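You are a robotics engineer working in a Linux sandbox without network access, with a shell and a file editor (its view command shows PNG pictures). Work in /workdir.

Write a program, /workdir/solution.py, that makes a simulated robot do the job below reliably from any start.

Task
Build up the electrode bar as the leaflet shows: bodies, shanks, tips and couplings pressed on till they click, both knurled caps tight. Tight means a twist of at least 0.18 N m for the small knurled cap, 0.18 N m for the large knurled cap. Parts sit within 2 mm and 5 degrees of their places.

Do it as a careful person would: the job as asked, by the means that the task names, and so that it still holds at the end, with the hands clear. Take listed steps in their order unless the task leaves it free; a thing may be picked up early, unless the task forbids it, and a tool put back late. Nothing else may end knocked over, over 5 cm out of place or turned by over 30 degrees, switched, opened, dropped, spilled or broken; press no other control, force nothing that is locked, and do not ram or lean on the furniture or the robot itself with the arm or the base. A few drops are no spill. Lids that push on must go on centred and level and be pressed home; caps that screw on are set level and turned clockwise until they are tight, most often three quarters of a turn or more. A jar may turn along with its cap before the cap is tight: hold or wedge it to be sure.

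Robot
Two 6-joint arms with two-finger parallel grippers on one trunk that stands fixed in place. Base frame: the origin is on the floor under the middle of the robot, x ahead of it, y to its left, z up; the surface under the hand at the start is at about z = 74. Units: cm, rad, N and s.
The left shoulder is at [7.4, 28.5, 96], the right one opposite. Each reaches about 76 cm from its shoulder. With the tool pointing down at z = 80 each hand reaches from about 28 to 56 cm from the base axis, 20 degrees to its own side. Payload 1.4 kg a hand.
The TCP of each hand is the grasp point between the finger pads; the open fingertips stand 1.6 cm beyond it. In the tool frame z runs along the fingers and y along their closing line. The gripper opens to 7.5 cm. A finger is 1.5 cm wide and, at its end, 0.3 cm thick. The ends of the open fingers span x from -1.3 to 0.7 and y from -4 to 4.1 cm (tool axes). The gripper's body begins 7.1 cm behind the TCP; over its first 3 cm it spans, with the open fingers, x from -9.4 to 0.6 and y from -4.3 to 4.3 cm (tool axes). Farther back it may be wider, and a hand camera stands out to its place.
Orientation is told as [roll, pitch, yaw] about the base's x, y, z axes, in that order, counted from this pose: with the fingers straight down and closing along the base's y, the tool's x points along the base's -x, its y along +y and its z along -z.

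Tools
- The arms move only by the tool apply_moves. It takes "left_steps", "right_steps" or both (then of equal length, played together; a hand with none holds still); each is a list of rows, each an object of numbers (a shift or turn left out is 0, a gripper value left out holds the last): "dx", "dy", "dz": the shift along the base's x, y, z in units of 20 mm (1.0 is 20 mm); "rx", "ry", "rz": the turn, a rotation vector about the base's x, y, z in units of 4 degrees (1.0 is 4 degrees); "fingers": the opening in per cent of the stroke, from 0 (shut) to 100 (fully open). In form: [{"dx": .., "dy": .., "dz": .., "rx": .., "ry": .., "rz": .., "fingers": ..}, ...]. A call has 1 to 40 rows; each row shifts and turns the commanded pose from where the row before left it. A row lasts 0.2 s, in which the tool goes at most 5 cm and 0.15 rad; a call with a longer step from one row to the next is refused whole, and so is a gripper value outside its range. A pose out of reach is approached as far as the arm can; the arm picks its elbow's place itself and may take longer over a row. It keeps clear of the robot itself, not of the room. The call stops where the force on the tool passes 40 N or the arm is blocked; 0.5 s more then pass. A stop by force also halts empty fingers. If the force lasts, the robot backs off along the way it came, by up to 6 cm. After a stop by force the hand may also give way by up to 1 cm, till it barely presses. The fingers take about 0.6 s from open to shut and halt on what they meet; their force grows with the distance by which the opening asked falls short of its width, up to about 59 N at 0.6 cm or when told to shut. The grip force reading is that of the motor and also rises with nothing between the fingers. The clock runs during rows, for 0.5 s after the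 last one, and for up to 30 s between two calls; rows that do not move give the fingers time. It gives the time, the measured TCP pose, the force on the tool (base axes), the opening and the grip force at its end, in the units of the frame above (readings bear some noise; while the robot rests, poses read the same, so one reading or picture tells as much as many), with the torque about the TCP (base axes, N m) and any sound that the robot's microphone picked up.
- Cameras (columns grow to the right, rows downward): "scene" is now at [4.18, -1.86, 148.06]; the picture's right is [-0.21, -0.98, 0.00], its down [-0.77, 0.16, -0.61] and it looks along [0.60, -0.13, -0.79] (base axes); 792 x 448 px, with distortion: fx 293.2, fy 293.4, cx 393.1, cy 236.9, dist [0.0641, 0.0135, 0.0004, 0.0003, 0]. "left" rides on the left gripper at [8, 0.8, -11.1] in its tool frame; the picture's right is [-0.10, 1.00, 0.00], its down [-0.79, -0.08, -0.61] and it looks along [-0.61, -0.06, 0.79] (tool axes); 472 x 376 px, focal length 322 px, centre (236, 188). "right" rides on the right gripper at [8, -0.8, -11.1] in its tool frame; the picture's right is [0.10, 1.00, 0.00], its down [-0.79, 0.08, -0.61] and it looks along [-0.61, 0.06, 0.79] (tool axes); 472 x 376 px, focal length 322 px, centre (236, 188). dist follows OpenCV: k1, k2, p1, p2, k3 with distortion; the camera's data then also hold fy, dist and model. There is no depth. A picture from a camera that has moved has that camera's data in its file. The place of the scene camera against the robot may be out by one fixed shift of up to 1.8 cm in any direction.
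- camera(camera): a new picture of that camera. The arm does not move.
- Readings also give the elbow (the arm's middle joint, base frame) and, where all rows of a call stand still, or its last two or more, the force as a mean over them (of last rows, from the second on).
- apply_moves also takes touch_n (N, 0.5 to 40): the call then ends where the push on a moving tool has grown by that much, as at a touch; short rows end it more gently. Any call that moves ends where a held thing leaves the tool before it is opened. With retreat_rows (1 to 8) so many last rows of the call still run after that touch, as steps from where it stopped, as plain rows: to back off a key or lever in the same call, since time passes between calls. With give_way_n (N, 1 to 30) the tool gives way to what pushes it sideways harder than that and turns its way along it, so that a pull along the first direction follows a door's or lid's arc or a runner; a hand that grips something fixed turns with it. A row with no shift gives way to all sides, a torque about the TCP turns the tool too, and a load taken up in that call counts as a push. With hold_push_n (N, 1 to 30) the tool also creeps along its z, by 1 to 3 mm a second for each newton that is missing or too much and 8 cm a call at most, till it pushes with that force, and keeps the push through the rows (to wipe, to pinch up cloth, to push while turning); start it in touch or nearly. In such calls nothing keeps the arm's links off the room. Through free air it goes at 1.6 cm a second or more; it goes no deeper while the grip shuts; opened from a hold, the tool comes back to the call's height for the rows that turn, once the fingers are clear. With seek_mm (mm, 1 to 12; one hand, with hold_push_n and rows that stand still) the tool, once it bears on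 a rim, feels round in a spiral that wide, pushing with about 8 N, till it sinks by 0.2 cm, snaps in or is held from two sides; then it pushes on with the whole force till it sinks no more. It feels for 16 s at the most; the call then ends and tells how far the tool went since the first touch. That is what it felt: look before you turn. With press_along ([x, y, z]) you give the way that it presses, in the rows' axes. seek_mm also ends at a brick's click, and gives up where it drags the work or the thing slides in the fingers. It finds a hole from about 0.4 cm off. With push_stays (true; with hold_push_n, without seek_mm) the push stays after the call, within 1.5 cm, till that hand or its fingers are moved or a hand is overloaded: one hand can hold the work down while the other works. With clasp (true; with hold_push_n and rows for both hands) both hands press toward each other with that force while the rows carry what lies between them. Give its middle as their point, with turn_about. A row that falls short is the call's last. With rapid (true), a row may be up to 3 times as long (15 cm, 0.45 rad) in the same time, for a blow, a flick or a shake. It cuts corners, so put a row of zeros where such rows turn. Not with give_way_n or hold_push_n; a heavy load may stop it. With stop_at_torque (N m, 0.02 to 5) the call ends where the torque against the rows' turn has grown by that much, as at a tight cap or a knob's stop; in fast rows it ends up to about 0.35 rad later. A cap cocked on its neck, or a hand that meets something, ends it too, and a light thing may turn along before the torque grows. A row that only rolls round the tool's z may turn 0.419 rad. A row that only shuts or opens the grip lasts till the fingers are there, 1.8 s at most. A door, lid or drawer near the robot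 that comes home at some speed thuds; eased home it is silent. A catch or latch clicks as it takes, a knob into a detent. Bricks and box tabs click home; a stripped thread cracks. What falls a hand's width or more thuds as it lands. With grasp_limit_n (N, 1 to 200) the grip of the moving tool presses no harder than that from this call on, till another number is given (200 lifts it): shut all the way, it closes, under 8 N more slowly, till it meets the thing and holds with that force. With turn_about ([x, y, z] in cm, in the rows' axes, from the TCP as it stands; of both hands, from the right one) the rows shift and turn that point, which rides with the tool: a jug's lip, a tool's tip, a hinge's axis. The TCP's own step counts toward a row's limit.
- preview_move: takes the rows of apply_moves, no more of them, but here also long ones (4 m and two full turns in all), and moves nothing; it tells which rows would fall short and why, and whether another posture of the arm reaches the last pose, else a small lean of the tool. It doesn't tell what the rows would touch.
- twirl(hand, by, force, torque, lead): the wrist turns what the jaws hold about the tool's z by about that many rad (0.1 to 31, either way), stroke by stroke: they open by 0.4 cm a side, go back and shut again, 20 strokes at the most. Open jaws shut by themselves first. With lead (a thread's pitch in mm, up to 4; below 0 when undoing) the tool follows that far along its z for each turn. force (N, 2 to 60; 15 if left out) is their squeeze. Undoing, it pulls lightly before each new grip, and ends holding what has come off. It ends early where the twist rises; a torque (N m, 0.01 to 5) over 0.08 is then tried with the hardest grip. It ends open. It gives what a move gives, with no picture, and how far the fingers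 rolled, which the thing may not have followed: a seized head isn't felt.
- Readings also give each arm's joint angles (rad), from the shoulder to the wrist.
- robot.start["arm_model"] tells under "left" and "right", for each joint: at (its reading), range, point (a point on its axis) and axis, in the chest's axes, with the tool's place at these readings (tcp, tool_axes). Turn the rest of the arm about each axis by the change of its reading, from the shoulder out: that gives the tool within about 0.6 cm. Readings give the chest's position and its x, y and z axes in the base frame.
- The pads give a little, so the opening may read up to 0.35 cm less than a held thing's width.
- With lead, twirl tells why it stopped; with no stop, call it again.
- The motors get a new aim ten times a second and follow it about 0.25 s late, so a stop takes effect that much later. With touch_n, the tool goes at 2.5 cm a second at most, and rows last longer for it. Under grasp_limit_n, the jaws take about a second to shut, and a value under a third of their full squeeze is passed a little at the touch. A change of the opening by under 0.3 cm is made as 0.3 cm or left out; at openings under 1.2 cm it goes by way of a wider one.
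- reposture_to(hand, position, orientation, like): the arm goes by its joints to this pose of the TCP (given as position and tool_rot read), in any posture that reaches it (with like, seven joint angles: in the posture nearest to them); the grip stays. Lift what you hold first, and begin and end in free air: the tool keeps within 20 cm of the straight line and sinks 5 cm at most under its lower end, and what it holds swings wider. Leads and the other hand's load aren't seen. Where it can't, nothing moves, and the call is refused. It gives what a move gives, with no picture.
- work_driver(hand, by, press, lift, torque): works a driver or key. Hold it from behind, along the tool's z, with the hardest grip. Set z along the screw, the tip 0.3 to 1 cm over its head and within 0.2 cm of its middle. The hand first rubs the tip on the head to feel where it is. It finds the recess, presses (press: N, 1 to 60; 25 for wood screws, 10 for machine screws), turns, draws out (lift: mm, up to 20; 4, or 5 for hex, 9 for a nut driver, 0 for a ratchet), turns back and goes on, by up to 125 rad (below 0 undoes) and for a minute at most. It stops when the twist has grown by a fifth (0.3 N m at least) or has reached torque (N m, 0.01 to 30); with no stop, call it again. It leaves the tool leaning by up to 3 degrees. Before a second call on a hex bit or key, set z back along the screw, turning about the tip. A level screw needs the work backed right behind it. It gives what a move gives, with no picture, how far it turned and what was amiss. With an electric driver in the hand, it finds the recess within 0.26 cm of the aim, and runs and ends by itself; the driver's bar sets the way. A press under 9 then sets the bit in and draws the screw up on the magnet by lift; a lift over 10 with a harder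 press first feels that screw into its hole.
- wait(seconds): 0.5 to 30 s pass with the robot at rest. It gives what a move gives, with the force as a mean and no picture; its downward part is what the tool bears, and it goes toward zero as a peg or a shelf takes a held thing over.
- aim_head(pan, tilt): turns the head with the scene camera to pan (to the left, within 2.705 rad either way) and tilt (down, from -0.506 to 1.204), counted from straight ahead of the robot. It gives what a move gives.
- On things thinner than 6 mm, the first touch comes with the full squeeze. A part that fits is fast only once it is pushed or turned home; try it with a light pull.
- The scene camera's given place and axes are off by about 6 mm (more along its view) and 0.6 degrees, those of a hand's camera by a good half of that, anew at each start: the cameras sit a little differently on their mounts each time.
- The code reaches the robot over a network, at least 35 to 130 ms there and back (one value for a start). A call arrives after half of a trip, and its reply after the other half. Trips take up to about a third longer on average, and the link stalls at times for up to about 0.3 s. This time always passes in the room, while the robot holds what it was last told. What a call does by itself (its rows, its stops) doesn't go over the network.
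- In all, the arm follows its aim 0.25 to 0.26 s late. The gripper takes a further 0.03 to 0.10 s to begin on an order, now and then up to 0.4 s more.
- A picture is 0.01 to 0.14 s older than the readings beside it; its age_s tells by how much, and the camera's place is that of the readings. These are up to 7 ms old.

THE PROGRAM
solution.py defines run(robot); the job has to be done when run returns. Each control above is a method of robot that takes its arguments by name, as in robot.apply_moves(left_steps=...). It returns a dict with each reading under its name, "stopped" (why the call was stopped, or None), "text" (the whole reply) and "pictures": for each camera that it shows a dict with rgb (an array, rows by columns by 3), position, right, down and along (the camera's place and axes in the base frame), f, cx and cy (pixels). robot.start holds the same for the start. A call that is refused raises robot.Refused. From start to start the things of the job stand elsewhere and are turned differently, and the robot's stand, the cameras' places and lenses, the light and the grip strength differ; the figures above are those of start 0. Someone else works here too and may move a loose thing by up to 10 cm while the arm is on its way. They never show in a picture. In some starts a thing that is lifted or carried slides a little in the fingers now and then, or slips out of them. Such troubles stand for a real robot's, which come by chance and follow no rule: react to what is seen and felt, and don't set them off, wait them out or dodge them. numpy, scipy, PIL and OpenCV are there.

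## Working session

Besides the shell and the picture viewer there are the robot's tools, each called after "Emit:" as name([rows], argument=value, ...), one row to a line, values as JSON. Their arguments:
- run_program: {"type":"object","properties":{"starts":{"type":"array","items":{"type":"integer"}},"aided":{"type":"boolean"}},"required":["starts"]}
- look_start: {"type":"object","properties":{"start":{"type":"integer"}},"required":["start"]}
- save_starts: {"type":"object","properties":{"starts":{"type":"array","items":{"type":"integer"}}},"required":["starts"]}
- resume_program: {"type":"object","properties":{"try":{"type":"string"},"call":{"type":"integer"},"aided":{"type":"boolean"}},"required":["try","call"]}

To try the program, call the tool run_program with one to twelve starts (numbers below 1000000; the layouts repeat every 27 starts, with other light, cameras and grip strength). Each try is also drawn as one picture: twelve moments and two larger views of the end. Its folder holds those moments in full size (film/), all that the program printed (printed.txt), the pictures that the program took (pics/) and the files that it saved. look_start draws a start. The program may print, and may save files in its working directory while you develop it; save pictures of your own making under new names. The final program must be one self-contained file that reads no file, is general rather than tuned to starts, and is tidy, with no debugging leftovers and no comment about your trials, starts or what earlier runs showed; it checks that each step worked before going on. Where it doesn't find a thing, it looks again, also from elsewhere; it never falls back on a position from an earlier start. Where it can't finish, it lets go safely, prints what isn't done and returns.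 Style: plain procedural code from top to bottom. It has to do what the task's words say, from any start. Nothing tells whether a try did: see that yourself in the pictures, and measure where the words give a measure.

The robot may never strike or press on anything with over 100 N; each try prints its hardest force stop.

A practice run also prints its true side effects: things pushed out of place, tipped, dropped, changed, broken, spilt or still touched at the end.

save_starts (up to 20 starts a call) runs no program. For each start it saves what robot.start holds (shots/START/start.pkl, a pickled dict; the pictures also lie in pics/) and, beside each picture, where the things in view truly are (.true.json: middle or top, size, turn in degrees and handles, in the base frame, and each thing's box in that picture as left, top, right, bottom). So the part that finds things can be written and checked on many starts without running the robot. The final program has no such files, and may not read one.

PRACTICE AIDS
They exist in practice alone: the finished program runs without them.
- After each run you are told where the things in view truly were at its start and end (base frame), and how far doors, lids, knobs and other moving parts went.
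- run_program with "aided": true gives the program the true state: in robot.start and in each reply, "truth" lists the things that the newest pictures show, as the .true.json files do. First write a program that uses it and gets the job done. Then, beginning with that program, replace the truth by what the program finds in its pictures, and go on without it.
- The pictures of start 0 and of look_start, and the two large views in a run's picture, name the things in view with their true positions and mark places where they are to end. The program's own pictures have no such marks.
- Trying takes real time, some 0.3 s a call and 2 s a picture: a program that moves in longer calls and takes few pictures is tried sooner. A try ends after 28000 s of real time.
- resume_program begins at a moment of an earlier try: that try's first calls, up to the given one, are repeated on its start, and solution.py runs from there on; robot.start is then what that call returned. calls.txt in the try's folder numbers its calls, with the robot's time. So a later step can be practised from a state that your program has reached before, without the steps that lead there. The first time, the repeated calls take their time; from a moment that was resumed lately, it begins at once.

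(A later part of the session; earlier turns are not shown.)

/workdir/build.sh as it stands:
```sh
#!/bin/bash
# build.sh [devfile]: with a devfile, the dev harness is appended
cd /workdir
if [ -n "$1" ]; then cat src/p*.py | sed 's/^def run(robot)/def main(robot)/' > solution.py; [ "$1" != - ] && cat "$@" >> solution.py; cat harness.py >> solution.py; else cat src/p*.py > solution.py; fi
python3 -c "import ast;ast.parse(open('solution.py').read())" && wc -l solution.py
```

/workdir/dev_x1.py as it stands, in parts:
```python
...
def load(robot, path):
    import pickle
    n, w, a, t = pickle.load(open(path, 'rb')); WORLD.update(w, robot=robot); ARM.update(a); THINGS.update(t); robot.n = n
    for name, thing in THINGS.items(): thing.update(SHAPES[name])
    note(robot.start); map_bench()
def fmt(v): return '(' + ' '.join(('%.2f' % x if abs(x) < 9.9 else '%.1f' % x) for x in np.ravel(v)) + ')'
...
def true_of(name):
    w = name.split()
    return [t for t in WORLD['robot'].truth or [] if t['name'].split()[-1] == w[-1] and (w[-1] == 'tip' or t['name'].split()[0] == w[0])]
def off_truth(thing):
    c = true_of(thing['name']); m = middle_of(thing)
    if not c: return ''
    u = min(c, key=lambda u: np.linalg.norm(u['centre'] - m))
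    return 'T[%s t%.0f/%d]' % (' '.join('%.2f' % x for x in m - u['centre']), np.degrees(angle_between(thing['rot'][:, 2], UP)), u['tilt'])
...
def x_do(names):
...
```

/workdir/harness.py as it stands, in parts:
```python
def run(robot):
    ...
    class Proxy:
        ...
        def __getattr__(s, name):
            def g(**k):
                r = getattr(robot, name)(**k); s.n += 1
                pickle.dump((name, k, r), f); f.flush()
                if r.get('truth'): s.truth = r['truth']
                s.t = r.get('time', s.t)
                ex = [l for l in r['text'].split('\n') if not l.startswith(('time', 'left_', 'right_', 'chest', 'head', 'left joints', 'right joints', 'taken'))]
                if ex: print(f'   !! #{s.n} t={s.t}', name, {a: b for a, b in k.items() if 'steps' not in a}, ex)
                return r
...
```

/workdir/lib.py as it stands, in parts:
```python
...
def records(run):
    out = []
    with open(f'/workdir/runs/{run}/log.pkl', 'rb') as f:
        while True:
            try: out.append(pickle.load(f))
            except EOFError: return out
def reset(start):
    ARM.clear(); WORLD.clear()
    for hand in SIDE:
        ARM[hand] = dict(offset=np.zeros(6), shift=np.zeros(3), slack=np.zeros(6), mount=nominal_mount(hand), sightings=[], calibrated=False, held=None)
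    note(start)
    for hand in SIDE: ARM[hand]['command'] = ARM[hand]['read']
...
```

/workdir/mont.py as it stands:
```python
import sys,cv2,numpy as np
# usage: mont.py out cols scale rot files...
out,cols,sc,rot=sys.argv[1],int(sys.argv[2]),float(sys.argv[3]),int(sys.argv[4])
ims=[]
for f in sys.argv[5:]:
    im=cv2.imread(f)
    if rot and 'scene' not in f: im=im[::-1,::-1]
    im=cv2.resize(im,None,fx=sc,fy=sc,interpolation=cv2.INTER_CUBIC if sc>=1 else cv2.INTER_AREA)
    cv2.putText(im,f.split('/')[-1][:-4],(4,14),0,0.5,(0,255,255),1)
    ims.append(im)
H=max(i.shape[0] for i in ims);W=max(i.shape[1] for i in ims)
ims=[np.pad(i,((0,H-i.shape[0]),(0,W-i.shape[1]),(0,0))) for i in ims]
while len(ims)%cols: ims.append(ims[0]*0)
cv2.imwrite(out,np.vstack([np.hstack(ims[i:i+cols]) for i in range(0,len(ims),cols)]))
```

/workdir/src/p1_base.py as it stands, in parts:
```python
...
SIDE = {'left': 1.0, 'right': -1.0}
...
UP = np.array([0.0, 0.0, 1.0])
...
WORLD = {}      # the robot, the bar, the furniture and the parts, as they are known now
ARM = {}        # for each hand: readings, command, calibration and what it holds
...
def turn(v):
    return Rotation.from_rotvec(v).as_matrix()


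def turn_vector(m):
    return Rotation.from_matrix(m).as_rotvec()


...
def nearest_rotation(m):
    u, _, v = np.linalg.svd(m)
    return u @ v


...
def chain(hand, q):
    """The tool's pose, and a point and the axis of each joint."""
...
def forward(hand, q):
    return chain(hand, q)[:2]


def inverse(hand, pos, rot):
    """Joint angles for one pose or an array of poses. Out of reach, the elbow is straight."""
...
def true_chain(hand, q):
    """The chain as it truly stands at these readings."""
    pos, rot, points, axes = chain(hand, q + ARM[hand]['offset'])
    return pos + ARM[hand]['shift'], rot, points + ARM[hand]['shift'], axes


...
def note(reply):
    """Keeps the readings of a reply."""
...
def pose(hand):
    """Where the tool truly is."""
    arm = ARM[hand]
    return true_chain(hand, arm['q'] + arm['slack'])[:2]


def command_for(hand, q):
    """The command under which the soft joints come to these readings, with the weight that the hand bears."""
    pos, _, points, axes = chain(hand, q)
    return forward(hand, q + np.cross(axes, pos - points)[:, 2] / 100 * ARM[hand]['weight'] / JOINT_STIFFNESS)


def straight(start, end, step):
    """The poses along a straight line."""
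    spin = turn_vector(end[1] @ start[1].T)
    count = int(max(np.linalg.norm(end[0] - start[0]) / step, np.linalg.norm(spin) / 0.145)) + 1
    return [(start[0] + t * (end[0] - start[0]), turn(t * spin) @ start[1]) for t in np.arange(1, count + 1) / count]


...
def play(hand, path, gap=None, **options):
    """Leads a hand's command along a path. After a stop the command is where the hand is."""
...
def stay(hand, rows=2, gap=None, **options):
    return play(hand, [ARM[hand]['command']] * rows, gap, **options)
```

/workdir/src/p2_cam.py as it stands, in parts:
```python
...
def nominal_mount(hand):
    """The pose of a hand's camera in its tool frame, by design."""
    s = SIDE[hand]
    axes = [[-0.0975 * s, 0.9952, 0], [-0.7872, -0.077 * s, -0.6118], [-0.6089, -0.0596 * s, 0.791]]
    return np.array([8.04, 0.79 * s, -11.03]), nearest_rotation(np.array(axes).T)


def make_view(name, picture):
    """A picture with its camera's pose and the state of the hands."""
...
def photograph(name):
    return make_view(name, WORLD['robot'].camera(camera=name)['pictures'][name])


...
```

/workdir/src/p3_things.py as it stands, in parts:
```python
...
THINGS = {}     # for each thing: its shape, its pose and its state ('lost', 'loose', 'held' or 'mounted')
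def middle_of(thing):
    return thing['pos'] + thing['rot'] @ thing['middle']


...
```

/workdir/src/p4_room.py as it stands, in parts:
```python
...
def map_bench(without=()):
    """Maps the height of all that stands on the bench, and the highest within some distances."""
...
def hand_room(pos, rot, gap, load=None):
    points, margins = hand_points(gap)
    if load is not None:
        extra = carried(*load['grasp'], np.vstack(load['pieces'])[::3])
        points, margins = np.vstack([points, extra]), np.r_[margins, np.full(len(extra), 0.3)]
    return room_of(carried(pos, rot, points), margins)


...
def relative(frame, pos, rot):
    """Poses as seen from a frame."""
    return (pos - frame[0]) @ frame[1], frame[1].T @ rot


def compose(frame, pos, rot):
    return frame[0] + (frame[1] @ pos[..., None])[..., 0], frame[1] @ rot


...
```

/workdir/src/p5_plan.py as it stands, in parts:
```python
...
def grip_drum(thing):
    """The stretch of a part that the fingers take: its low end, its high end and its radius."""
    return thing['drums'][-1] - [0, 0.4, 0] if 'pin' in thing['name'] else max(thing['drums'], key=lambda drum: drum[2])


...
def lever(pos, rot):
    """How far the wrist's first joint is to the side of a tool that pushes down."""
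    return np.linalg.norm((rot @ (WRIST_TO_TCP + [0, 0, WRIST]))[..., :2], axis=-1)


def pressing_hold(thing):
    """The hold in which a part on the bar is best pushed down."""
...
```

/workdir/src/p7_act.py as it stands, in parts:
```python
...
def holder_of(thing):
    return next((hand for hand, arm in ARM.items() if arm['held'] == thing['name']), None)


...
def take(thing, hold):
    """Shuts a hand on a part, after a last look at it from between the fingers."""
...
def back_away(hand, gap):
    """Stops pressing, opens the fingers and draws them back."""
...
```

```bash
cd /workdir && for d in runs/012_*; do echo $d; cut -c1-220 $d/out.txt; done
```

```text
runs/012_start1
left 4 (0.01 0.47 -0.21 3.47 -0.51 -2.76) (1.40 -0.13 0.04) (8.14 0.90 -10.6)
right 4 (0.03 0.26 -0.15 -2.52 1.24 1.24) (-1.16 -0.05 0.50) (7.87 -0.66 -10.9)
bar (48.1 -11.3 74.0) (0.00 0.00 -0.58) lost ['long tube']
saved survey 74
== small body t 102.9
  examine small body (64.7 -41.0 75.2) (0.34 0.94 -0.00) fit 0.97 seen 1.00 lead 0.52 T[-0.13 -0.73 -0.06 t90/90]
  plan 8.7 r s-90 l2.8 c2.8 yaw-110 -> r s-90 l2.8 c0.8 yaw30 (39.0 -9.00 75.2)
  take small body fit 0.97 seen 1.00 (0.07 0.03 0.04) T[-0.06 -0.70 -0.02 t89/90] #80
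  #82 at err (-0.03 -0.09 -0.01) 0.1deg gap 3.18
  #83 shut 2.48 err (0.05 -0.11 0.00) 0.2deg gap 2.52
  held small body fit 0.87 seen 0.83 (-0.02 -0.04 0.02) (0.00 0.43 -0.01) before T[0.04 -0.76 0.10 t89/90] after T[0.01 -0.78 0.06 t88/90] #85
  plan 5.0 r sinf l0.0 c1.2 yaw-110 -> r sinf l0.0 c0.0 yaw30 (39.0 -9.00 75.2)
  held small body fit 0.94 seen 0.83 (0.13 -0.04 -0.07) (0.02 -0.53 0.22) before T[-0.04 -0.04 0.08 t90/92] after T[-0.13 -0.14 0.14 t90/92] #88
  #90 down err (0.08 0.08 0.22) 0.4deg gap 2.52
  examine small body (39.4 -9.52 75.2) (-0.87 -0.50 0.00) fit 1.00 seen 0.94 lead 0.48 T[-0.12 -0.02 -0.06 t90/90]
  plan 2.2 l s55 l2.8 c0.7 yaw-150 -> l s55 l2.8 c1.5 yaw-0 
  take small body fit 0.99 seen 1.00 (0.31 -0.30 0.18) T[0.19 -0.32 0.12 t89/90] #100
  #102 at err (-0.01 -0.01 0.08) 0.1deg gap 3.81
  #103 shut 2.48 err (-0.00 0.03 -0.00) 0.1deg gap 2.52
  held small body fit 0.90 seen 0.83 (0.02 -0.17 -0.32) (0.12 0.64 -0.16) before T[0.27 -0.41 0.22 t89/90] after T[0.05 -0.35 0.50 t89/90] #105
  plan 1.8 l sinf l0.0 c0.5 yaw-150 -> l sinf l0.0 c1.8 yaw-1 
  seat (-0.05 0.08 0.17) (0.25 -0.04)
  held small body fit 0.69 seen 0.12 (-0.01 0.01 0.01) (0.01 0.06 -0.01) before T[0.23 -0.34 0.25 t0/1] after T[0.25 -0.33 0.24 t0/1] #108
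  peck 1.57 (0.00 0.00) from (0.01 -0.04 2.24) to (0.16 -0.19 0.40) F (-1.70 0.40 0.80)
  in (0.18 -0.20 0.15) F (-2.20 4.30 2.80)
  left T[0.10 -0.33 -0.10 t0/0]
saved small body set 117
  #123 at err (-0.07 -0.11 -0.07) 0.3deg gap 3.81
  #124 shut 2.48 err (-0.08 -0.11 -0.07) 0.3deg gap 2.55
  press 8 (-0.79 -0.59 7.59) moved (-0.04 -0.07 -0.16) False
  press 14 (-1.69 -0.91 12.4) moved (-0.07 -0.13 -0.22) False
  press 19 (-3.11 -1.56 17.9) moved (-0.09 -0.15 -0.29) False
  press 23 (-0.11 -0.36 22.1) moved (-0.12 -0.16 -0.33) False
  press 27 (-2.31 -0.49 25.1) moved (-0.22 -0.32 -0.45) False
  press 31 (0.19 0.78 28.4) moved (-0.38 -0.41 -0.74) False
   !! #131 t=216.1 apply_moves {} ['stops so far: 1', 'stopped in row 5 (right hand): the arm was blocked (hand on something outside); the commanded pose is now the measured one']
  press 35 (-2.56 -0.27 32.0) moved (0.01 -0.20 -0.04) False
   !! #132 t=216.9 apply_moves {} ['stops so far: 1']
   !! #133 t=217.9 apply_moves {} ['stops so far: 1']
   !! #134 t=218.9 apply_moves {} ['stops so far: 1']
   !! #135 t=220.3 apply_moves {} ['stops so far: 1']
  left T[0.10 -0.33 -0.10 t0/0]
Traceback (most recent call last):
  File "solution.py", line 1674, in run
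    main(Proxy())
    ~~~~^^^^^^^^^
  File "solution.py", line 1653, in main
    x_do(list(STEPS)[:6])
    ~~~~^^^^^^^^^^^^^^^^^
  File "solution.py", line 1649, in x_do
    advance(THINGS[name])
    ~~~~~~~^^^^^^^^^^^^^^
  File "solution.py", line 1584, in advance
    {'press': press, 'screw': screw, None: lambda thing: None}[STEPS[thing['name']][3]](thing)
    ~~~~~~~~~~~~~~~~~~~~~~~~~~~~~~~~~~~~~~~~~~~~~~~~~~~~~~~~~~~~~~~~~~~~~~~~~~~~~~~~~~~^^^^^^^
  File "solution.py", line 1576, in press
    raise Trouble(f"the {thing['name']} didn't click")
<run_path>.Trouble: the small body didn't click

real 235 cpu 30
runs/012_start3
left 4 (-0.26 0.44 -0.22 5.15 3.33 -1.41) (1.76 -1.30 -0.30) (7.94 1.04 -11.1)
right 4 (-0.32 -0.74 0.66 -3.80 0.28 -0.65) (-1.23 -0.10 0.17) (8.10 -0.58 -11.3)
bar (48.5 -11.3 74.0) (0.00 0.00 0.57) lost []
saved survey 68
== small body t 91.0
  examine small body (56.2 -6.41 75.2) (-0.52 0.85 0.00) fit 0.94 seen 1.00 lead 0.45 T[0.65 -0.31 -0.05 t90/90]
  plan 4.5 l s-55 l2.8 c1.9 yaw-52 -> l s-55 l2.8 c2.6 yaw-160 
  take small body fit 0.98 seen 1.00 (-0.28 0.32 0.15) T[0.36 0.02 0.10 t90/90] #75
  #81 at err (0.06 0.04 0.13) 0.4deg gap 3.8
  #82 shut 2.48 err (-0.02 -0.05 0.08) 0.4deg gap 2.46
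  held small body fit 0.95 seen 0.88 (-0.08 -0.04 -0.09) (-0.07 -0.01 -0.09) before T[0.50 0.02 0.20 t89/89] after T[0.50 -0.01 0.33 t89/89] #84
  plan 1.8 l sinf l0.0 c0.4 yaw-60 -> l sinf l0.0 c1.8 yaw-160 
  seat (-0.12 -0.02 0.04) (0.26 -0.09)
  held small body fit 0.98 seen 0.41 (0.00 -0.01 -0.09) (-0.01 1.04 -0.00) before T[0.24 -0.37 0.55 t1/2] after T[0.17 -0.38 0.61 t1/2] #87
  peck 1.57 (0.00 0.00) from (-0.06 0.04 2.07) to (0.15 0.19 1.79) F (-3.70 3.20 6.40)
  peck 1.57 (0.20 0.00) from (0.15 0.04 2.13) to (0.29 0.21 1.91) F (-4.30 2.80 3.90)
  peck 1.57 (0.10 0.17) from (0.09 0.23 2.21) to (0.79 -0.09 1.99) F (-2.50 2.90 1.80)
  peck 1.57 (-0.10 0.17) from (-0.08 0.13 2.15) to (0.12 0.14 1.79) F (-3.40 5.00 3.50)
  peck 1.57 (-0.20 0.00) from (-0.15 -0.01 2.22) to (-0.13 -0.07 0.66) F (-0.40 4.30 1.00)
  in (-0.09 -0.06 0.58) F (-2.00 1.70 3.20)
  left T[0.48 -0.28 -0.10 t0/0]
saved small body set 113
  #120 at err (0.01 0.04 0.05) 0.3deg gap 3.8
  #121 shut 2.48 err (-0.02 0.06 0.06) 0.3deg gap 2.52
  press 8 (2.70 1.25 7.82) moved (-0.08 -0.08 -0.12) False
  press 14 (-3.11 -1.63 13.0) moved (-0.06 -0.16 -0.20) False
  press 19 (-1.54 -1.55 17.7) moved (-0.16 -0.11 -0.27) False
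  press 23 (1.04 -0.10 22.0) moved (-0.18 -0.14 -0.31) False
  press 27 (-1.30 -1.19 25.7) moved (-0.31 -0.22 -0.44) False
  press 31 (-0.54 -0.46 28.5) moved (-0.47 -0.33 -0.76) False
   !! #128 t=211.9 apply_moves {} ['stops so far: 1', 'stopped in row 6 (right hand): the arm was blocked (hand on something outside); the commanded pose is now the measured one']
  press 35 (2.20 1.60 33.3) moved (-0.07 -0.09 -0.12) False
   !! #129 t=212.7 apply_moves {} ['stops so far: 1']
   !! #130 t=213.7 apply_moves {} ['stops so far: 1']
   !! #131 t=214.7 apply_moves {} ['heard: snap', 'stops so far: 1']
   !! #132 t=216.0 apply_moves {} ['stops so far: 1']
  left T[0.48 -0.28 0.00 t0/0]
Traceback (most recent call last):
  File "solution.py", line 1674, in run
    main(Proxy())
    ~~~~^^^^^^^^^
  File "solution.py", line 1653, in main
    x_do(list(STEPS)[:6])
    ~~~~^^^^^^^^^^^^^^^^^
  File "solution.py", line 1649, in x_do
    advance(THINGS[name])
    ~~~~~~~^^^^^^^^^^^^^^
  File "solution.py", line 1584, in advance
    {'press': press, 'screw': screw, None: lambda thing: None}[STEPS[thing['name']][3]](thing)
    ~~~~~~~~~~~~~~~~~~~~~~~~~~~~~~~~~~~~~~~~~~~~~~~~~~~~~~~~~~~~~~~~~~~~~~~~~~~~~~~~~~~^^^^^^^
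  File "solution.py", line 1576, in press
    raise Trouble(f"the {thing['name']} didn't click")
<run_path>.Trouble: the small body didn't click

real 243 cpu 34
```

```bash
cd /workdir && python3 mont.py tmp/m.png 6 1 0 runs/012_start1/snap/*.png runs/012_start3/snap/*.png && python3 - <<'E'
from lib import *
R=records('012_start1')
for i in range(123,136):
    n,k,r=R[i]
    if n!='camera': print(i,len(k['right_steps']),r['right_position'],np.array(r['right_tool_rot'])*57.3,r['right_force'],r['right_moment'],r['right_finger_gap'],r['right_grasp_force'],np.degrees(r['right_joint angles']))
E
```

```text
123 3 [48.0, -8.52, 79.93] [ 3.27 -9.   70.99] [7.2, 4.3, 1.7] [0.0, 0.07, 0.03] 3.81 0.0 [ 27.67  56.61   0.    61.19  57.81  81.42 -43.2 ]
124 1 [47.98, -8.5, 79.93] [ 3.32 -9.11 70.82] [9.3, 3.9, 0.7] [0.0, 0.02, 0.03] 2.55 51.3 [ 27.67  56.61   0.    61.31  57.7   81.42 -43.09]
125 8 [47.94, -8.57, 79.77] [ 3.38 -8.77 70.82] [-1.3, -0.2, 8.0] [0.05, -0.13, -0.01] 2.55 51.1 [ 27.67  56.78   0.    61.08  57.93  81.47 -43.09]
126 8 [47.91, -8.63, 79.71] [ 3.5  -8.71 70.99] [-1.9, -1.0, 11.8] [0.04, -0.21, 0.04] 2.55 50.7 [ 27.62  56.89   0.    61.19  57.93  81.47 -43.32]
127 7 [47.89, -8.65, 79.64] [ 3.27 -8.71 70.99] [-3.1, -0.3, 17.6] [0.07, -0.26, 0.02] 2.55 51.3 [ 27.67  56.72   0.    61.82  57.52  81.59 -43.32]
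128 6 [47.86, -8.66, 79.6] [ 3.38 -8.59 70.99] [-0.7, -0.3, 21.5] [0.04, -0.32, 0.05] 2.55 50.7 [ 27.67  56.78   0.    61.71  57.58  81.7  -43.32]
129 6 [47.76, -8.82, 79.48] [ 3.5  -8.02 70.99] [-1.4, 0.7, 24.8] [0.01, -0.36, 0.0] 2.55 50.5 [ 27.67  57.12   0.    61.31  58.1   81.88 -43.32]
130 6 [47.6, -8.91, 79.19] [ 3.78 -7.68 70.99] [0.4, 0.2, 29.2] [-0.01, -0.42, 0.02] 2.55 51.0 [ 27.67  57.41   0.    61.59  57.98  81.99 -43.32]
131 6 [47.99, -8.7, 79.89] [ 2.92 -8.31 70.99] [2.3, 1.4, 0.6] [-0.08, 0.0, 0.0] 2.55 50.9 [ 27.79  56.78   0.    60.91  58.21  82.22 -43.2 ]
132 1 [48.02, -8.67, 79.84] [ 3.21 -8.59 70.94] [1.2, 0.5, 2.9] [-0.01, -0.07, 0.01] 2.55 51.0 [ 27.62  56.89   0.    60.91  58.1   81.82 -43.2 ]
133 2 [48.03, -8.7, 79.85] [ 3.09 -8.59 70.88] [5.8, 3.0, 5.1] [-0.06, -0.02, -0.04] 2.55 51.1 [ 27.62  56.78   0.    61.02  57.98  81.82 -43.2 ]
134 1 [47.73, -8.57, 79.87] [ 3.84 -8.37 70.82] [0.2, -0.7, 3.5] [-0.07, -0.04, -0.02] 3.64 0.0 [ 27.79  56.89   0.    60.91  58.61  81.59 -42.97]
135 4 [47.26, -9.58, 82.36] [ 4.58 -7.39 70.71] [2.4, 1.2, -0.7] [-0.02, -0.01, -0.04] 3.64 0.0 [ 26.99  54.49   0.    59.82  63.6   81.47 -43.77]
```

View /workdir/tmp/m.png

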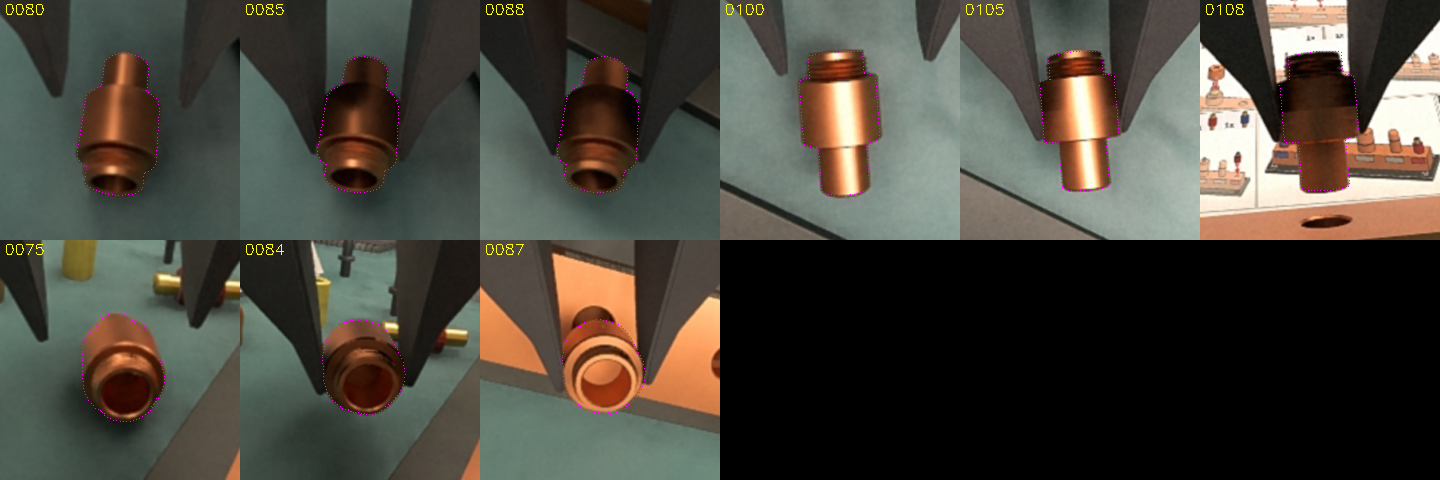

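```bash
cd /workdir && python3 - <<'E'
def sub(f,a,b):
    s=open(f).read(); assert s.count(a)==1,(f,a,s.count(a)); open(f,'w').write(s.replace(a,b))
sub('src/p1_base.py','''    pos, _, points, axes = chain(hand, q)
    return forward''','''    pos, _, points, axes = true_chain(hand, q)
    return forward''')
sub('harness.py',"'right joints', 'taken'))]","'right joints', 'taken', 'stops so far'))]")
E
cat > dev_m.py <<'E'
def press(thing):
    if not holder_of(thing):
        take(thing, pressing_hold(thing))
    hand = holder_of(thing); arm = ARM[hand]; start = arm['q']; r0 = arm['read']
    print('  lever', lever(*pose(hand)), 'reach', np.linalg.norm(pose(hand)[0][:2] - [6, 30 * SIDE[hand]]))
    def tell(tag, reply):
        print('  ', tag, fmt(reply.get(hand + '_mean force', arm['force'])), fmt(reply[hand + '_moment']), 'moved', fmt(arm['read'][0] - r0[0]), fmt(np.degrees(turn_vector(arm['read'][1] @ r0[1].T))), 'cmd', fmt(arm['command'][0] - r0[0]), 'T', true_of(thing['name']) and true_of(thing['name'])[0]['centre'])
        return 'snap' in reply['text']
    def go():
        for force in (10, 16, 20, 24, 28):
            arm['weight'] = -force
            if tell(force, play(hand, straight(arm['command'], command_for(hand, start), 0.7) + [command_for(hand, start)] * 6)): return
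        p, r = forward(hand, start)
        for tag, axis, a in (('twist', UP, .12), ('rockx', r[:, 0], .06), ('rocky', r[:, 1], .06)):
            path = [command_for(hand, inverse(hand, p, turn(axis * a * s) @ r)) for s in (.5, 1, 1, .5, 0, -.5, -1, -1, -.5, 0, 0, 0)]
            if tell(tag, play(hand, path)): return
        arm['weight'] = 0
        if tell('relax', play(hand, straight(arm['command'], r0, 1.5) + [r0] * 2)): return
        for k in range(2):
            if tell('hold', stay(hand, 15, hold_push_n=30, press_along=[0, 0, -1])): return
        tell('after', stay(hand, 3))
    go()
    arm['weight'] = 0.0
    tell('end', play(hand, straight(arm['command'], r0, 1.5) + [r0] * 2))
    back_away(hand, 2 * grip_drum(thing)[2] + 1.2)
    photograph(hand); print('  left', off_truth(thing))
def main(robot):
    load(robot, '/workdir/runs/012_start1/state_small_body_set.pkl')
    x_do(['small body', 'large body', 'blue coupling', 'red coupling'])
E
./build.sh dev_x1.py dev_m.py
```

```text
1703 solution.py
```

Emit:
resume_program(try="012_start1", call=117, aided=true)

```text
start 1: the program ran to its end; ended at 317 s after 92 calls; force stops 0; side effects: none; picture: runs/013_start1/film.png
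truly, at the start (base frame, cm): long water tube middle [44.2, 20.0, 78.5], turned -82.0 degrees; short water tube middle [50.1, 20.9, 77.5], turned -82.0 degrees; small insulating bush middle [33.6, 13.2, 75.4], turned 108.0 degrees; small ceramic pin middle [40.8, -41.1, 76.1], turned -112.0 degrees; large insulating bush middle [57.5, -0.9, 75.4], turned -105.0 degrees; large ceramic pin middle [42.3, -48.1, 76.1], turned -52.0 degrees; long copper shank middle [42.5, 10.1, 75.1], turned -36.0 degrees; domed welding tip middle [70.0, 11.4, 75.1], turned 151.0 degrees; short copper shank middle [52.4, 28.4, 75.1], turned -18.0 degrees; domed welding tip middle [32.8, 6.7, 75.1], turned -144.0 degrees; small knurled cap middle [35.3, -28.3, 75.4], turned 118.0 degrees; large electrode body middle [58.9, -25.3, 75.7], turned -128.0 degrees; large knurled cap middle [42.3, -30.9, 75.4], turned -171.0 degrees; blue water coupling middle [32.7, -1.3, 75.0], turned -33.0 degrees; red water coupling middle [39.8, 4.5, 75.0], turned -177.0 degrees; black shank holder middle [50.5, 18.1, 75.4], turned -82.0 degrees
truly, at the end (base frame, cm): long water tube middle [44.2, 20.0, 78.5], turned -82.0 degrees; short water tube middle [50.1, 20.9, 77.5], turned -82.0 degrees; small insulating bush middle [33.6, 13.2, 75.4], turned 108.0 degrees; large ceramic pin middle [42.3, -48.1, 76.1], turned -52.0 degrees; long copper shank middle [42.5, 10.1, 75.1], turned -36.0 degrees; domed welding tip middle [70.0, 11.4, 75.1], turned 151.0 degrees; short copper shank middle [52.4, 28.4, 75.1], turned -18.0 degrees; domed welding tip middle [32.8, 6.7, 75.1], turned -144.0 degrees; small electrode body middle [48.0, -7.8, 78.8], turned 169.0 degrees; large electrode body middle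 [48.0, -14.2, 78.8], turned 166.0 degrees; blue water coupling middle [33.9, -0.3, 75.0], turned 51.0 degrees; red water coupling middle [39.8, 4.5, 75.0], turned -177.0 degrees; black shank holder middle [50.5, 18.1, 75.4], turned -82.0 degrees; leaflet middle [75.0, -14.6, 87.3], turned -94.0 degrees
CRASH
```

```bash
cd /workdir && cut -c1-200 runs/013_*/out.txt
```

```text
== small body t 0
saved small body set 117
  #124 at err (0.13 0.02 0.12) 0.3deg gap 3.81
  #125 shut 2.48 err (0.02 0.08 0.14) 0.7deg gap 2.52
  lever 0.4912596662877927 reach 47.32208787795608
   10 (-0.42 -0.35 9.05) (0.03 -0.08 0.02) moved (-0.06 -0.07 -0.16) (-0.16 0.23 0.03) cmd (-1.71 -0.78 -3.25) T [48.0, -7.8, 78.9]
   !! #127 t=209.3 apply_moves {} ['heard: snap']
   16 (1.67 0.57 15.4) (0.01 -0.28 -0.02) moved (-0.14 -0.12 -0.31) (-0.36 0.18 0.01) cmd (-2.84 -1.31 -5.11) T [48.0, -7.8, 78.8]
   end (-3.14 -2.00 -3.38) (0.09 -0.08 0.00) moved (-0.02 0.00 -0.11) (-0.25 -0.03 0.04) cmd (0.00 0.00 0.00) T [48.0, -7.8, 78.8]
  left T[0.10 -0.33 0.00 t0/0]
saved small body 132
== large body t 214.4
  examine large body (59.0 -25.7 75.6) (0.62 0.79 -0.00) fit 0.93 seen 0.90 lead 0.49 T[0.09 -0.38 -0.07 t90/90]
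  plan 5.3 r s112 l2.2 c0.2 yaw52 -> r s112 l2.2 c0.2 yaw120 (39.0 -9.00 75.6)
  take large body fit 1.00 seen 1.00 (-0.12 -0.12 0.07) T[-0.04 -0.50 0.00 t91/90] #138
  #142 at err (0.02 -0.02 -0.02) 0.1deg gap 4.58
  #143 shut 3.28 err (0.04 0.03 -0.01) 0.4deg gap 3.36
  held large body fit 0.86 seen 0.55 (-0.06 0.00 -0.06) (0.01 0.22 0.03) before T[-0.01 -0.46 0.06 t92/90] after T[0.01 -0.44 0.13 t92/90] #145
  plan 5.1 r sinf l0.0 c0.3 yaw52 -> r sinf l0.0 c0.1 yaw120 (39.0 -9.00 75.6)
  held large body fit 0.86 seen 0.83 (0.03 0.05 0.07) (0.01 0.04 0.01) before T[0.01 -0.08 0.19 t90/89] after T[-0.03 -0.11 0.11 t90/89] #148
  #151 down err (-0.02 0.00 0.18) 0.3deg gap 3.36
  examine large body (38.6 -9.07 75.6) (-0.50 0.87 -0.00) fit 0.97 seen 1.00 lead 0.51 T[-0.05 0.13 -0.06 t90/90]
  plan 2.2 r s55 l2.8 c0.7 yaw120 -> r s55 l2.8 c1.5 yaw-0 
  take large body fit 0.98 seen 1.00 (-0.19 -0.29 0.02) T[-0.24 -0.16 -0.04 t89/90] #160
  #164 at err (-0.04 -0.00 -0.01) 0.1deg gap 4.58
  #165 shut 3.28 err (-0.00 -0.03 0.01) 0.1deg gap 3.29
  held large body fit 0.84 seen 0.90 (-0.03 0.10 -0.19) (-0.02 0.56 0.04) before T[-0.03 -0.12 0.02 t89/90] after T[-0.18 -0.06 0.16 t90/90] #167
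  plan 1.4 r sinf l0.0 c0.3 yaw120 -> r sinf l0.0 c1.4 yaw0 
  no sighting
  seat (0.00 0.00 0.00) (0.00 0.00)
  held large body fit 0.57 seen 0.11 (0.03 0.00 0.02) (0.00 -0.05 -0.01) before T[0.36 -0.13 0.21 t0/0] after T[0.36 -0.13 0.18 t0/0] #170
  peck 1.57 (0.00 0.00) from (-0.07 -0.01 2.23) to (0.46 0.14 1.63) F (-6.90 -1.40 9.00)
  peck 1.57 (0.20 0.00) from (0.21 0.04 2.21) to (0.50 0.07 1.63) F (-9.30 -1.90 8.90)
  peck 1.57 (0.10 0.17) from (0.04 0.17 2.19) to (0.33 0.31 0.52) F (0.60 0.60 -0.50)
  in (0.38 0.30 0.35) F (-3.00 -1.40 4.10)
  left T[0.03 -0.33 -0.10 t0/0]
saved large body set 190
  #196 at err (-0.08 -0.03 -0.06) 0.3deg gap 4.58
  #197 shut 3.28 err (-0.03 -0.02 -0.02) 0.4deg gap 3.36
  lever 0.15740675549128602 reach 44.61237887834869
   10 (0.51 0.18 9.59) (0.00 -0.09 0.03) moved (-0.11 0.00 -0.12) (0.04 0.46 0.08) cmd (-1.86 -0.53 -2.92) T [48.0, -14.2, 78.9]
   16 (2.45 0.69 15.7) (0.05 -0.13 0.05) moved (-0.18 0.06 -0.20) (0.04 0.64 0.10) cmd (-3.07 -0.88 -4.57) T [48.0, -14.2, 78.9]
   20 (-1.23 0.03 18.3) (-0.12 -0.40 0.01) moved (-0.14 -0.05 -0.28) (-0.17 0.90 -0.04) cmd (-3.91 -1.13 -5.64) T [48.0, -14.2, 78.8]
   !! #201 t=307.6 apply_moves {} ['heard: snap']
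   24 (2.06 0.96 21.9) (-0.07 -0.11 -0.02) moved (-0.27 -0.06 -0.38) (-0.47 0.58 0.06) cmd (-4.78 -1.39 -6.67) T [48.0, -14.2, 78.8]
   !! #202 t=309.8 apply_moves {} ['heard: pop']
   end (0.72 0.30 -0.12) (-0.05 0.03 -0.03) moved (-0.02 0.09 -0.11) (-0.23 0.20 0.02) cmd (0.00 0.00 0.00) T [48.0, -14.2, 78.8]
   !! #204 t=311.8 apply_moves {} ['heard: snap']
  left T[0.03 -0.33 0.00 t0/0]
saved large body 206
== blue coupling t 313.2
  examine blue coupling (32.8 -1.56 75.0) (-0.84 0.54 0.01) fit 0.04 seen 1.00 lead 0.00 T[-1.12 -1.26 -0.01 t90/90]
Traceback (most recent call last):
  File "solution.py", line 1700, in run
    main(Proxy())
    ~~~~^^^^^^^^^
  File "solution.py", line 1679, in main
    x_do(['small body', 'large body', 'blue coupling', 'red coupling'])
    ~~~~^^^^^^^^^^^^^^^^^^^^^^^^^^^^^^^^^^^^^^^^^^^^^^^^^^^^^^^^^^^^^^^
  File "solution.py", line 1649, in x_do
    advance(THINGS[name])
    ~~~~~~~^^^^^^^^^^^^^^
  File "solution.py", line 1587, in advance
    examine(thing)
    ~~~~~~~^^^^^^^
  File "solution.py", line 1391, in examine
    raise Trouble(f"the {thing['name']} isn't where it was")
<run_path>.Trouble: the blue coupling isn't where it was

real 91 cpu 4
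```

```bash
cd /workdir && python3 - <<'E'
from lib import *
R=records('013_start1'); last=None
for i,(n,k,r) in enumerate(R):
    t=[(t['centre'],t['yaw']) for t in r.get('truth') or [] if t['name'].startswith('blue')]
    if t and t!=last: print(i+117,n,r.get('time'),t,r.get('left_position'),r.get('right_position')); last=t
    elif t: li=i+117
    if i+117 in(205,206,207,208,209): print('  ',i+117,n,list(k)[:1],len(list(k.values())[0]),r.get('time'),t,r.get('left_position'),r.get('right_position'))
print(R[-1][2]['text'][:300])
E
head -c 1500 runs/013_start1/printed.txt
```

```text
117 start 188.3 [([32.7, -1.3, 75.0], -33.0)] [43.47, -8.94, 82.93] [20.59, -46.91, 99.36]
165 apply_moves 254.3 [([33.9, -0.3, 75.0], 51.0)] [19.51, 49.14, 99.85] [38.36, -8.85, 76.46]
   205 apply_moves ['right_steps'] 4 313.2 [([33.9, -0.3, 75.0], 51.0)] [19.49, 49.11, 99.85] [48.1, -15.43, 83.32]
   206 camera ['camera'] 5 None [([33.9, -0.3, 75.0], 51.0)] None None
   207 apply_moves ['right_steps'] 9 315.7 [([33.9, -0.3, 75.0], 51.0)] [19.49, 49.11, 99.85] [34.75, -0.79, 83.37]
   208 apply_moves ['right_steps'] 1 316.5 [([33.9, -0.3, 75.0], 51.0)] [19.49, 49.11, 99.85] [34.7, -0.74, 83.39]
   209 camera ['camera'] 5 None [([33.9, -0.3, 75.0], 51.0)] None None
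taken
CRASH
```

```bash
cd /workdir && python3 - <<'E'
from lib import *
R=records('013_start1')
for i,(n,k,r) in enumerate(R):
    if 150<=i+117<=167: print(i+117,n,r.get('time'),[(t['centre'],t['yaw']) for t in r.get('truth') or [] if t['name'].startswith('blue')],r.get('right_position'),r.get('right_force'),list(r.get('pictures',{})))
view,w,a,t,thing,truth=pickle.load(open('runs/013_start1/snap/0160.pkl','rb')); WORLD.update(w); ARM.update(a); THINGS.update(t); map_bench(['large body'])
p,r=pose('right'); print(p,r)
for b in (0,1.5,3.5): print(hand_room(p+b*r[:,2],r,4.6))
print(middle_of(THINGS['blue coupling']), relative((p+3.5*r[:,2],r),middle_of(THINGS['blue coupling']),np.eye(3))[0])
E
```

```text
150 apply_moves 236.3 [([32.7, -1.3, 75.0], -33.0)] [39.34, -9.63, 76.72] [-0.2, -0.2, -2.3] []
151 apply_moves 237.9 [([32.7, -1.3, 75.0], -33.0)] [39.41, -9.61, 76.26] [-2.8, -0.8, 2.2] []
152 apply_moves 238.9 [([32.7, -1.3, 75.0], -33.0)] [39.39, -9.62, 76.29] [1.6, 1.2, -1.3] []
153 apply_moves 239.9 [([32.7, -1.3, 75.0], -33.0)] [39.31, -9.57, 76.23] [-2.2, -2.1, 0.9] []
154 apply_moves 241.2 [([32.7, -1.3, 75.0], -33.0)] [40.13, -11.02, 79.61] [5.0, 2.8, -3.1] []
155 apply_moves 243.3 [([32.7, -1.3, 75.0], -33.0)] [38.48, -7.57, 83.28] [0.7, -0.6, -2.0] []
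156 apply_moves 244.1 [([32.7, -1.3, 75.0], -33.0)] [38.48, -7.57, 83.28] [-0.4, -1.3, -0.2] []
157 camera None [([32.7, -1.3, 75.0], -33.0)] None None ['right']
158 apply_moves 247.1 [([32.7, -1.3, 75.0], -33.0)] [37.54, -6.83, 79.42] [-0.2, -1.2, 1.0] []
159 apply_moves 248.1 [([32.7, -1.3, 75.0], -33.0)] [37.45, -6.75, 79.29] [-1.2, -1.7, -0.6] []
160 camera None [([32.7, -1.3, 75.0], -33.0)] None None ['right']
161 apply_moves 249.6 [([32.7, -1.3, 75.0], -33.0)] [37.96, -8.2, 77.69] [2.1, 1.9, -0.6] []
162 apply_moves 250.8 [([32.7, -1.3, 75.0], -33.0)] [38.24, -9.0, 76.46] [-0.1, 0.3, 0.8] []
163 apply_moves 251.8 [([32.7, -1.3, 75.0], -33.0)] [38.47, -8.7, 76.38] [-1.3, -1.2, -0.1] []
164 apply_moves 252.8 [([32.7, -1.3, 75.0], -33.0)] [38.39, -8.92, 76.44] [1.3, 3.1, -2.1] []
165 apply_moves 254.3 [([33.9, -0.3, 75.0], 51.0)] [38.36, -8.85, 76.46] [2.5, 2.6, 0.4] []
166 apply_moves 255.9 [([33.9, -0.3, 75.0], 51.0)] [38.42, -8.95, 78.39] [0.2, 1.1, -2.4] []
167 camera None [([33.9, -0.3, 75.0], 51.0)] None None ['right']
[36.99 -6.32 79.56] [[ 0.41 -0.87  0.29]
 [-0.71 -0.5  -0.5 ]
 [ 0.57 -0.   -0.82]]
(np.float64(1.3), np.float64(3.7522758066913626))
(np.float64(1.3), np.float64(2.5215111504911265))
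(np.float64(0.5648663434957668), np.float64(0.8804916088907976))
[32.78 -1.56 74.99] [-7.72  1.27 -3.31]
```

```bash
cd /workdir && python3 - <<'E'
from lib import *
for run in ('012_start3','013_start1'):
    R=records(run); reset(R[0][2])
    for i,(n,k,r) in enumerate(R):
        if n=='camera' and k['camera']!='scene' and (i>66 or run[2]=='3'):
            h=k['camera']; v=make_view(h,r['pictures'][h]); dq=v['hands'][h][0]-ARM[h]['q']-ARM[h]['slack']
            print(i,h,np.degrees(dq),forward(h,v['hands'][h][0])[0]-pose(h)[0],r['pictures'][h].get('age_s'))
        note(r)
print(R[-1][2].keys(), R[-1][2]['pictures']['right'].keys())
E
```

```text
68 right [-0.03  0.16 -0.17 -0.02  0.03 -0.1 ] [ 0.08  0.01 -0.02] 0.047
71 right [-0.03  0.17 -0.18  0.04  0.07 -0.02] [ 0.04 -0.04 -0.07] 0.023
75 left [ 0.08 -0.18  0.31 -0.1   0.07  0.04] [-0.1  -0.03  0.01] 0.034
84 left [ 0.04 -0.19  0.37 -0.17  0.01  0.01] [-0.08 -0.   -0.01] 0.038
87 left [ 0.16  0.09 -0.14  0.3   0.07  0.28] [-0.13 -0.06 -0.03] 0.035
113 left [ 0.21  0.09 -0.41  0.56  0.01  0.35] [-0.15 -0.13  0.07] 0.046
117 right [-0.01  0.15 -0.18  0.04 -0.01 -0.08] [ 0.04  0.01 -0.04] 0.046
133 right [-0.    0.22 -0.32  0.09  0.04 -0.04] [ 0.07  0.02 -0.04] 0.031
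4 right [-0.04 -0.06  0.22 -0.12 -0.06  0.07] [-0.04 -0.03 -0.04] 0.03
15 right [-0.06 -0.02  0.13 -0.03 -0.07  0.  ] [-0.03 -0.05 -0.04] 0.046
18 right [-0.06 -0.18  0.44 -0.18 -0.02  0.04] [-0.1  -0.06 -0.05] 0.046
21 right [-0.09  0.03  0.08 -0.01  0.02 -0.03] [-0.04 -0.09 -0.06] 0.024
28 right [-0.07 -0.09  0.29 -0.16 -0.02  0.03] [-0.04 -0.06 -0.05] 0.027
31 right [-0.08  0.01  0.08 -0.05 -0.05  0.07] [-0.02 -0.06 -0.03] 0.035
40 right [-0.05 -0.11  0.25 -0.08 -0.01  0.01] [-0.06 -0.08 -0.03] 0.036
43 right [ 0.05 -0.03  0.19 -0.1  -0.07  0.04] [-0.07 -0.02 -0.05] 0.054
50 right [ 0.07 -0.    0.13 -0.02 -0.12  0.1 ] [-0.1  -0.01 -0.06] 0.033
53 right [-0.    0.04  0.17 -0.06  0.11  0.1 ] [-0.08 -0.07 -0.1 ] 0.056
73 right [-0.03 -0.02  0.27 -0.13 -0.04  0.03] [-0.11 -0.07 -0.09] 0.042
76 right [-0.07 -0.12  0.33 -0.18 -0.04  0.05] [-0.06 -0.07 -0.05] 0.045
89 right [-0.08  0.01  0.14 -0.05 -0.08  0.03] [-0.04 -0.06 -0.07] 0.024
92 right [-0.04 -0.12  0.33 -0.21 -0.05  0.06] [-0.04 -0.05 -0.04] 0.043
dict_keys(['stopped', 'text', 'taken', 'truth', 'pictures']) dict_keys(['position', 'right', 'down', 'along', 'f', 'cx', 'cy', 'age_s', 'rgb'])
```

```bash
cd /workdir && python3 - <<'E'
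from lib import *
np.set_printoptions(precision=3)
for run in ('012_start3','012_start1'):
    R=records(run); reset(R[0][2]); out={'left':[],'right':[]}
    for i,(n,k,r) in enumerate(R):
        note(r)
        for h,p in (r.get('pictures') or {}).items():
            if h=='scene': continue
            ax=nearest_rotation(np.array([p['right'],p['down'],p['along']],float).T); m=nominal_mount(h)
            pos,rot=relative(ARM[h]['read'],np.array(p['position']),ax)
            out[h].append(np.r_[i,pos-m[0],np.degrees(turn_vector(rot@m[1].T))])
    for h,o in out.items(): o=np.array(o); print(run,h,'start',o[0,1:],'\n  mean',o[1:,1:].mean(0),'sd',o[1:,1:].std(0)); print(o[-4:])
print(p['position'],p['right'])
E
```

```text
012_start3 left start [ 0.11  -0.054  0.007  0.064 -0.042 -0.04 ] 
  mean [ 0.011 -0.024 -0.04  -0.002  0.006 -0.025] sd [0.077 0.075 0.049 0.034 0.034 0.033]
[[ 75.      0.013  -0.095  -0.018  -0.008   0.063   0.014]
 [ 84.      0.034  -0.06   -0.012   0.023   0.028   0.009]
 [ 87.     -0.11    0.019  -0.087   0.05    0.      0.014]
 [113.     -0.058   0.07   -0.174  -0.004  -0.037  -0.028]]
012_start3 right start [-0.053 -0.003  0.038  0.026 -0.027 -0.035] 
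  mean [-0.014 -0.006  0.034 -0.018 -0.013 -0.051] sd [0.031 0.045 0.02  0.044 0.027 0.04 ]
[[ 68.     -0.02    0.064   0.02   -0.021  -0.025  -0.068]
 [ 71.     -0.039   0.016   0.083   0.044  -0.071   0.013]
 [117.     -0.036  -0.01    0.044  -0.001   0.014  -0.073]
 [133.     -0.068   0.009   0.047   0.036  -0.023  -0.034]]
012_start1 left start [ 0.012  0.118 -0.025 -0.029  0.1    0.044] 
  mean [ 0.016  0.031 -0.038  0.019 -0.     0.065] sd [0.073 0.103 0.042 0.078 0.083 0.036]
[[100.      0.024  -0.131   0.005  -0.13   -0.137   0.078]
 [105.      0.028  -0.124   0.041   0.039  -0.065   0.137]
 [108.      0.04    0.123  -0.045   0.069   0.075   0.045]
 [117.      0.076   0.135  -0.017   0.007   0.004   0.064]]
012_start1 right start [ 0.043 -0.073  0.018 -0.041  0.065  0.053] 
  mean [ 0.015 -0.027  0.032  0.015  0.002  0.064] sd [0.068 0.041 0.029 0.07  0.072 0.037]
[[ 88.      0.083  -0.02    0.058  -0.006   0.08    0.105]
 [ 96.      0.088  -0.003   0.018  -0.071  -0.043   0.057]
 [121.      0.083   0.019   0.014  -0.02    0.055   0.063]
 [136.      0.098   0.023   0.056  -0.118  -0.011   0.139]]
[ 45.68 -19.06  92.1 ] [-0.971  0.229  0.069]
```

```bash
cd /workdir && python3 - <<'E'
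from lib import *
np.set_printoptions(precision=3)
for run in ('012_start3','012_start1','013_start1'):
    R=records(run); reset(R[0][2]); out={'left':[],'right':[]}
    for i,(n,k,r) in enumerate(R):
        note(r)
        for h,p in (r.get('pictures') or {}).items():
            if h=='scene': continue
            ax=nearest_rotation(np.array([p['right'],p['down'],p['along']],float).T); m=nominal_mount(h)
            pos,rot=compose(ARM[h]['read'],*m)
            out[h].append(np.r_[i,p['position']-pos,np.degrees(turn_vector(ax@rot.T))])
    for h,o in out.items():
        o=np.array(o); print(run,h,'start',o[0,1:],'\n  mean',o[1:,1:].mean(0),'sd',o[1:,1:].std(0))
E
```

```text
012_start3 left start [-0.11  -0.054 -0.008 -0.065 -0.041  0.039] 
  mean [-0.108 -0.048  0.01   0.004  0.012  0.029] sd [0.021 0.03  0.03  0.029 0.029 0.037]
012_start3 right start [ 0.052 -0.003 -0.039 -0.026 -0.027  0.035] 
  mean [ 0.051 -0.007 -0.033 -0.001 -0.004  0.055] sd [0.022 0.017 0.018 0.033 0.032 0.046]
012_start1 left start [-0.012  0.119  0.024  0.029  0.099 -0.045] 
  mean [-0.039  0.132 -0.006 -0.006  0.071 -0.095] sd [0.014 0.027 0.022 0.049 0.03  0.04 ]
012_start1 right start [-0.044 -0.073 -0.018  0.041  0.065 -0.053] 
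  mean [-0.051 -0.061 -0.044 -0.013  0.086 -0.071] sd [0.012 0.018 0.02  0.037 0.031 0.03 ]
013_start1 left start [-0.078  0.118 -0.018  0.047  0.01  -0.023] 
  mean [nan nan nan nan nan nan] sd [nan nan nan nan nan nan]
013_start1 right start [-0.044 -0.036 -0.046  0.033  0.07  -0.103] 
  mean [-0.06  -0.054 -0.051  0.004  0.082 -0.084] sd [0.025 0.02  0.013 0.026 0.026 0.043]<stdin>:13: RuntimeWarning: Mean of empty slice.
numpy/_core/_methods.py:136: RuntimeWarning: invalid value encountered in divide
  ret = um.true_divide(
numpy/_core/_methods.py:222: RuntimeWarning: Degrees of freedom <= 0 for slice
  ret = _var(a, axis=axis, dtype=dtype, out=out, ddof=ddof,
numpy/_core/_methods.py:180: RuntimeWarning: invalid value encountered in divide
  arrmean = um.true_divide(arrmean, div, out=arrmean,
numpy/_core/_methods.py:211: RuntimeWarning: invalid value encountered in divide
  ret = um.true_divide(
```

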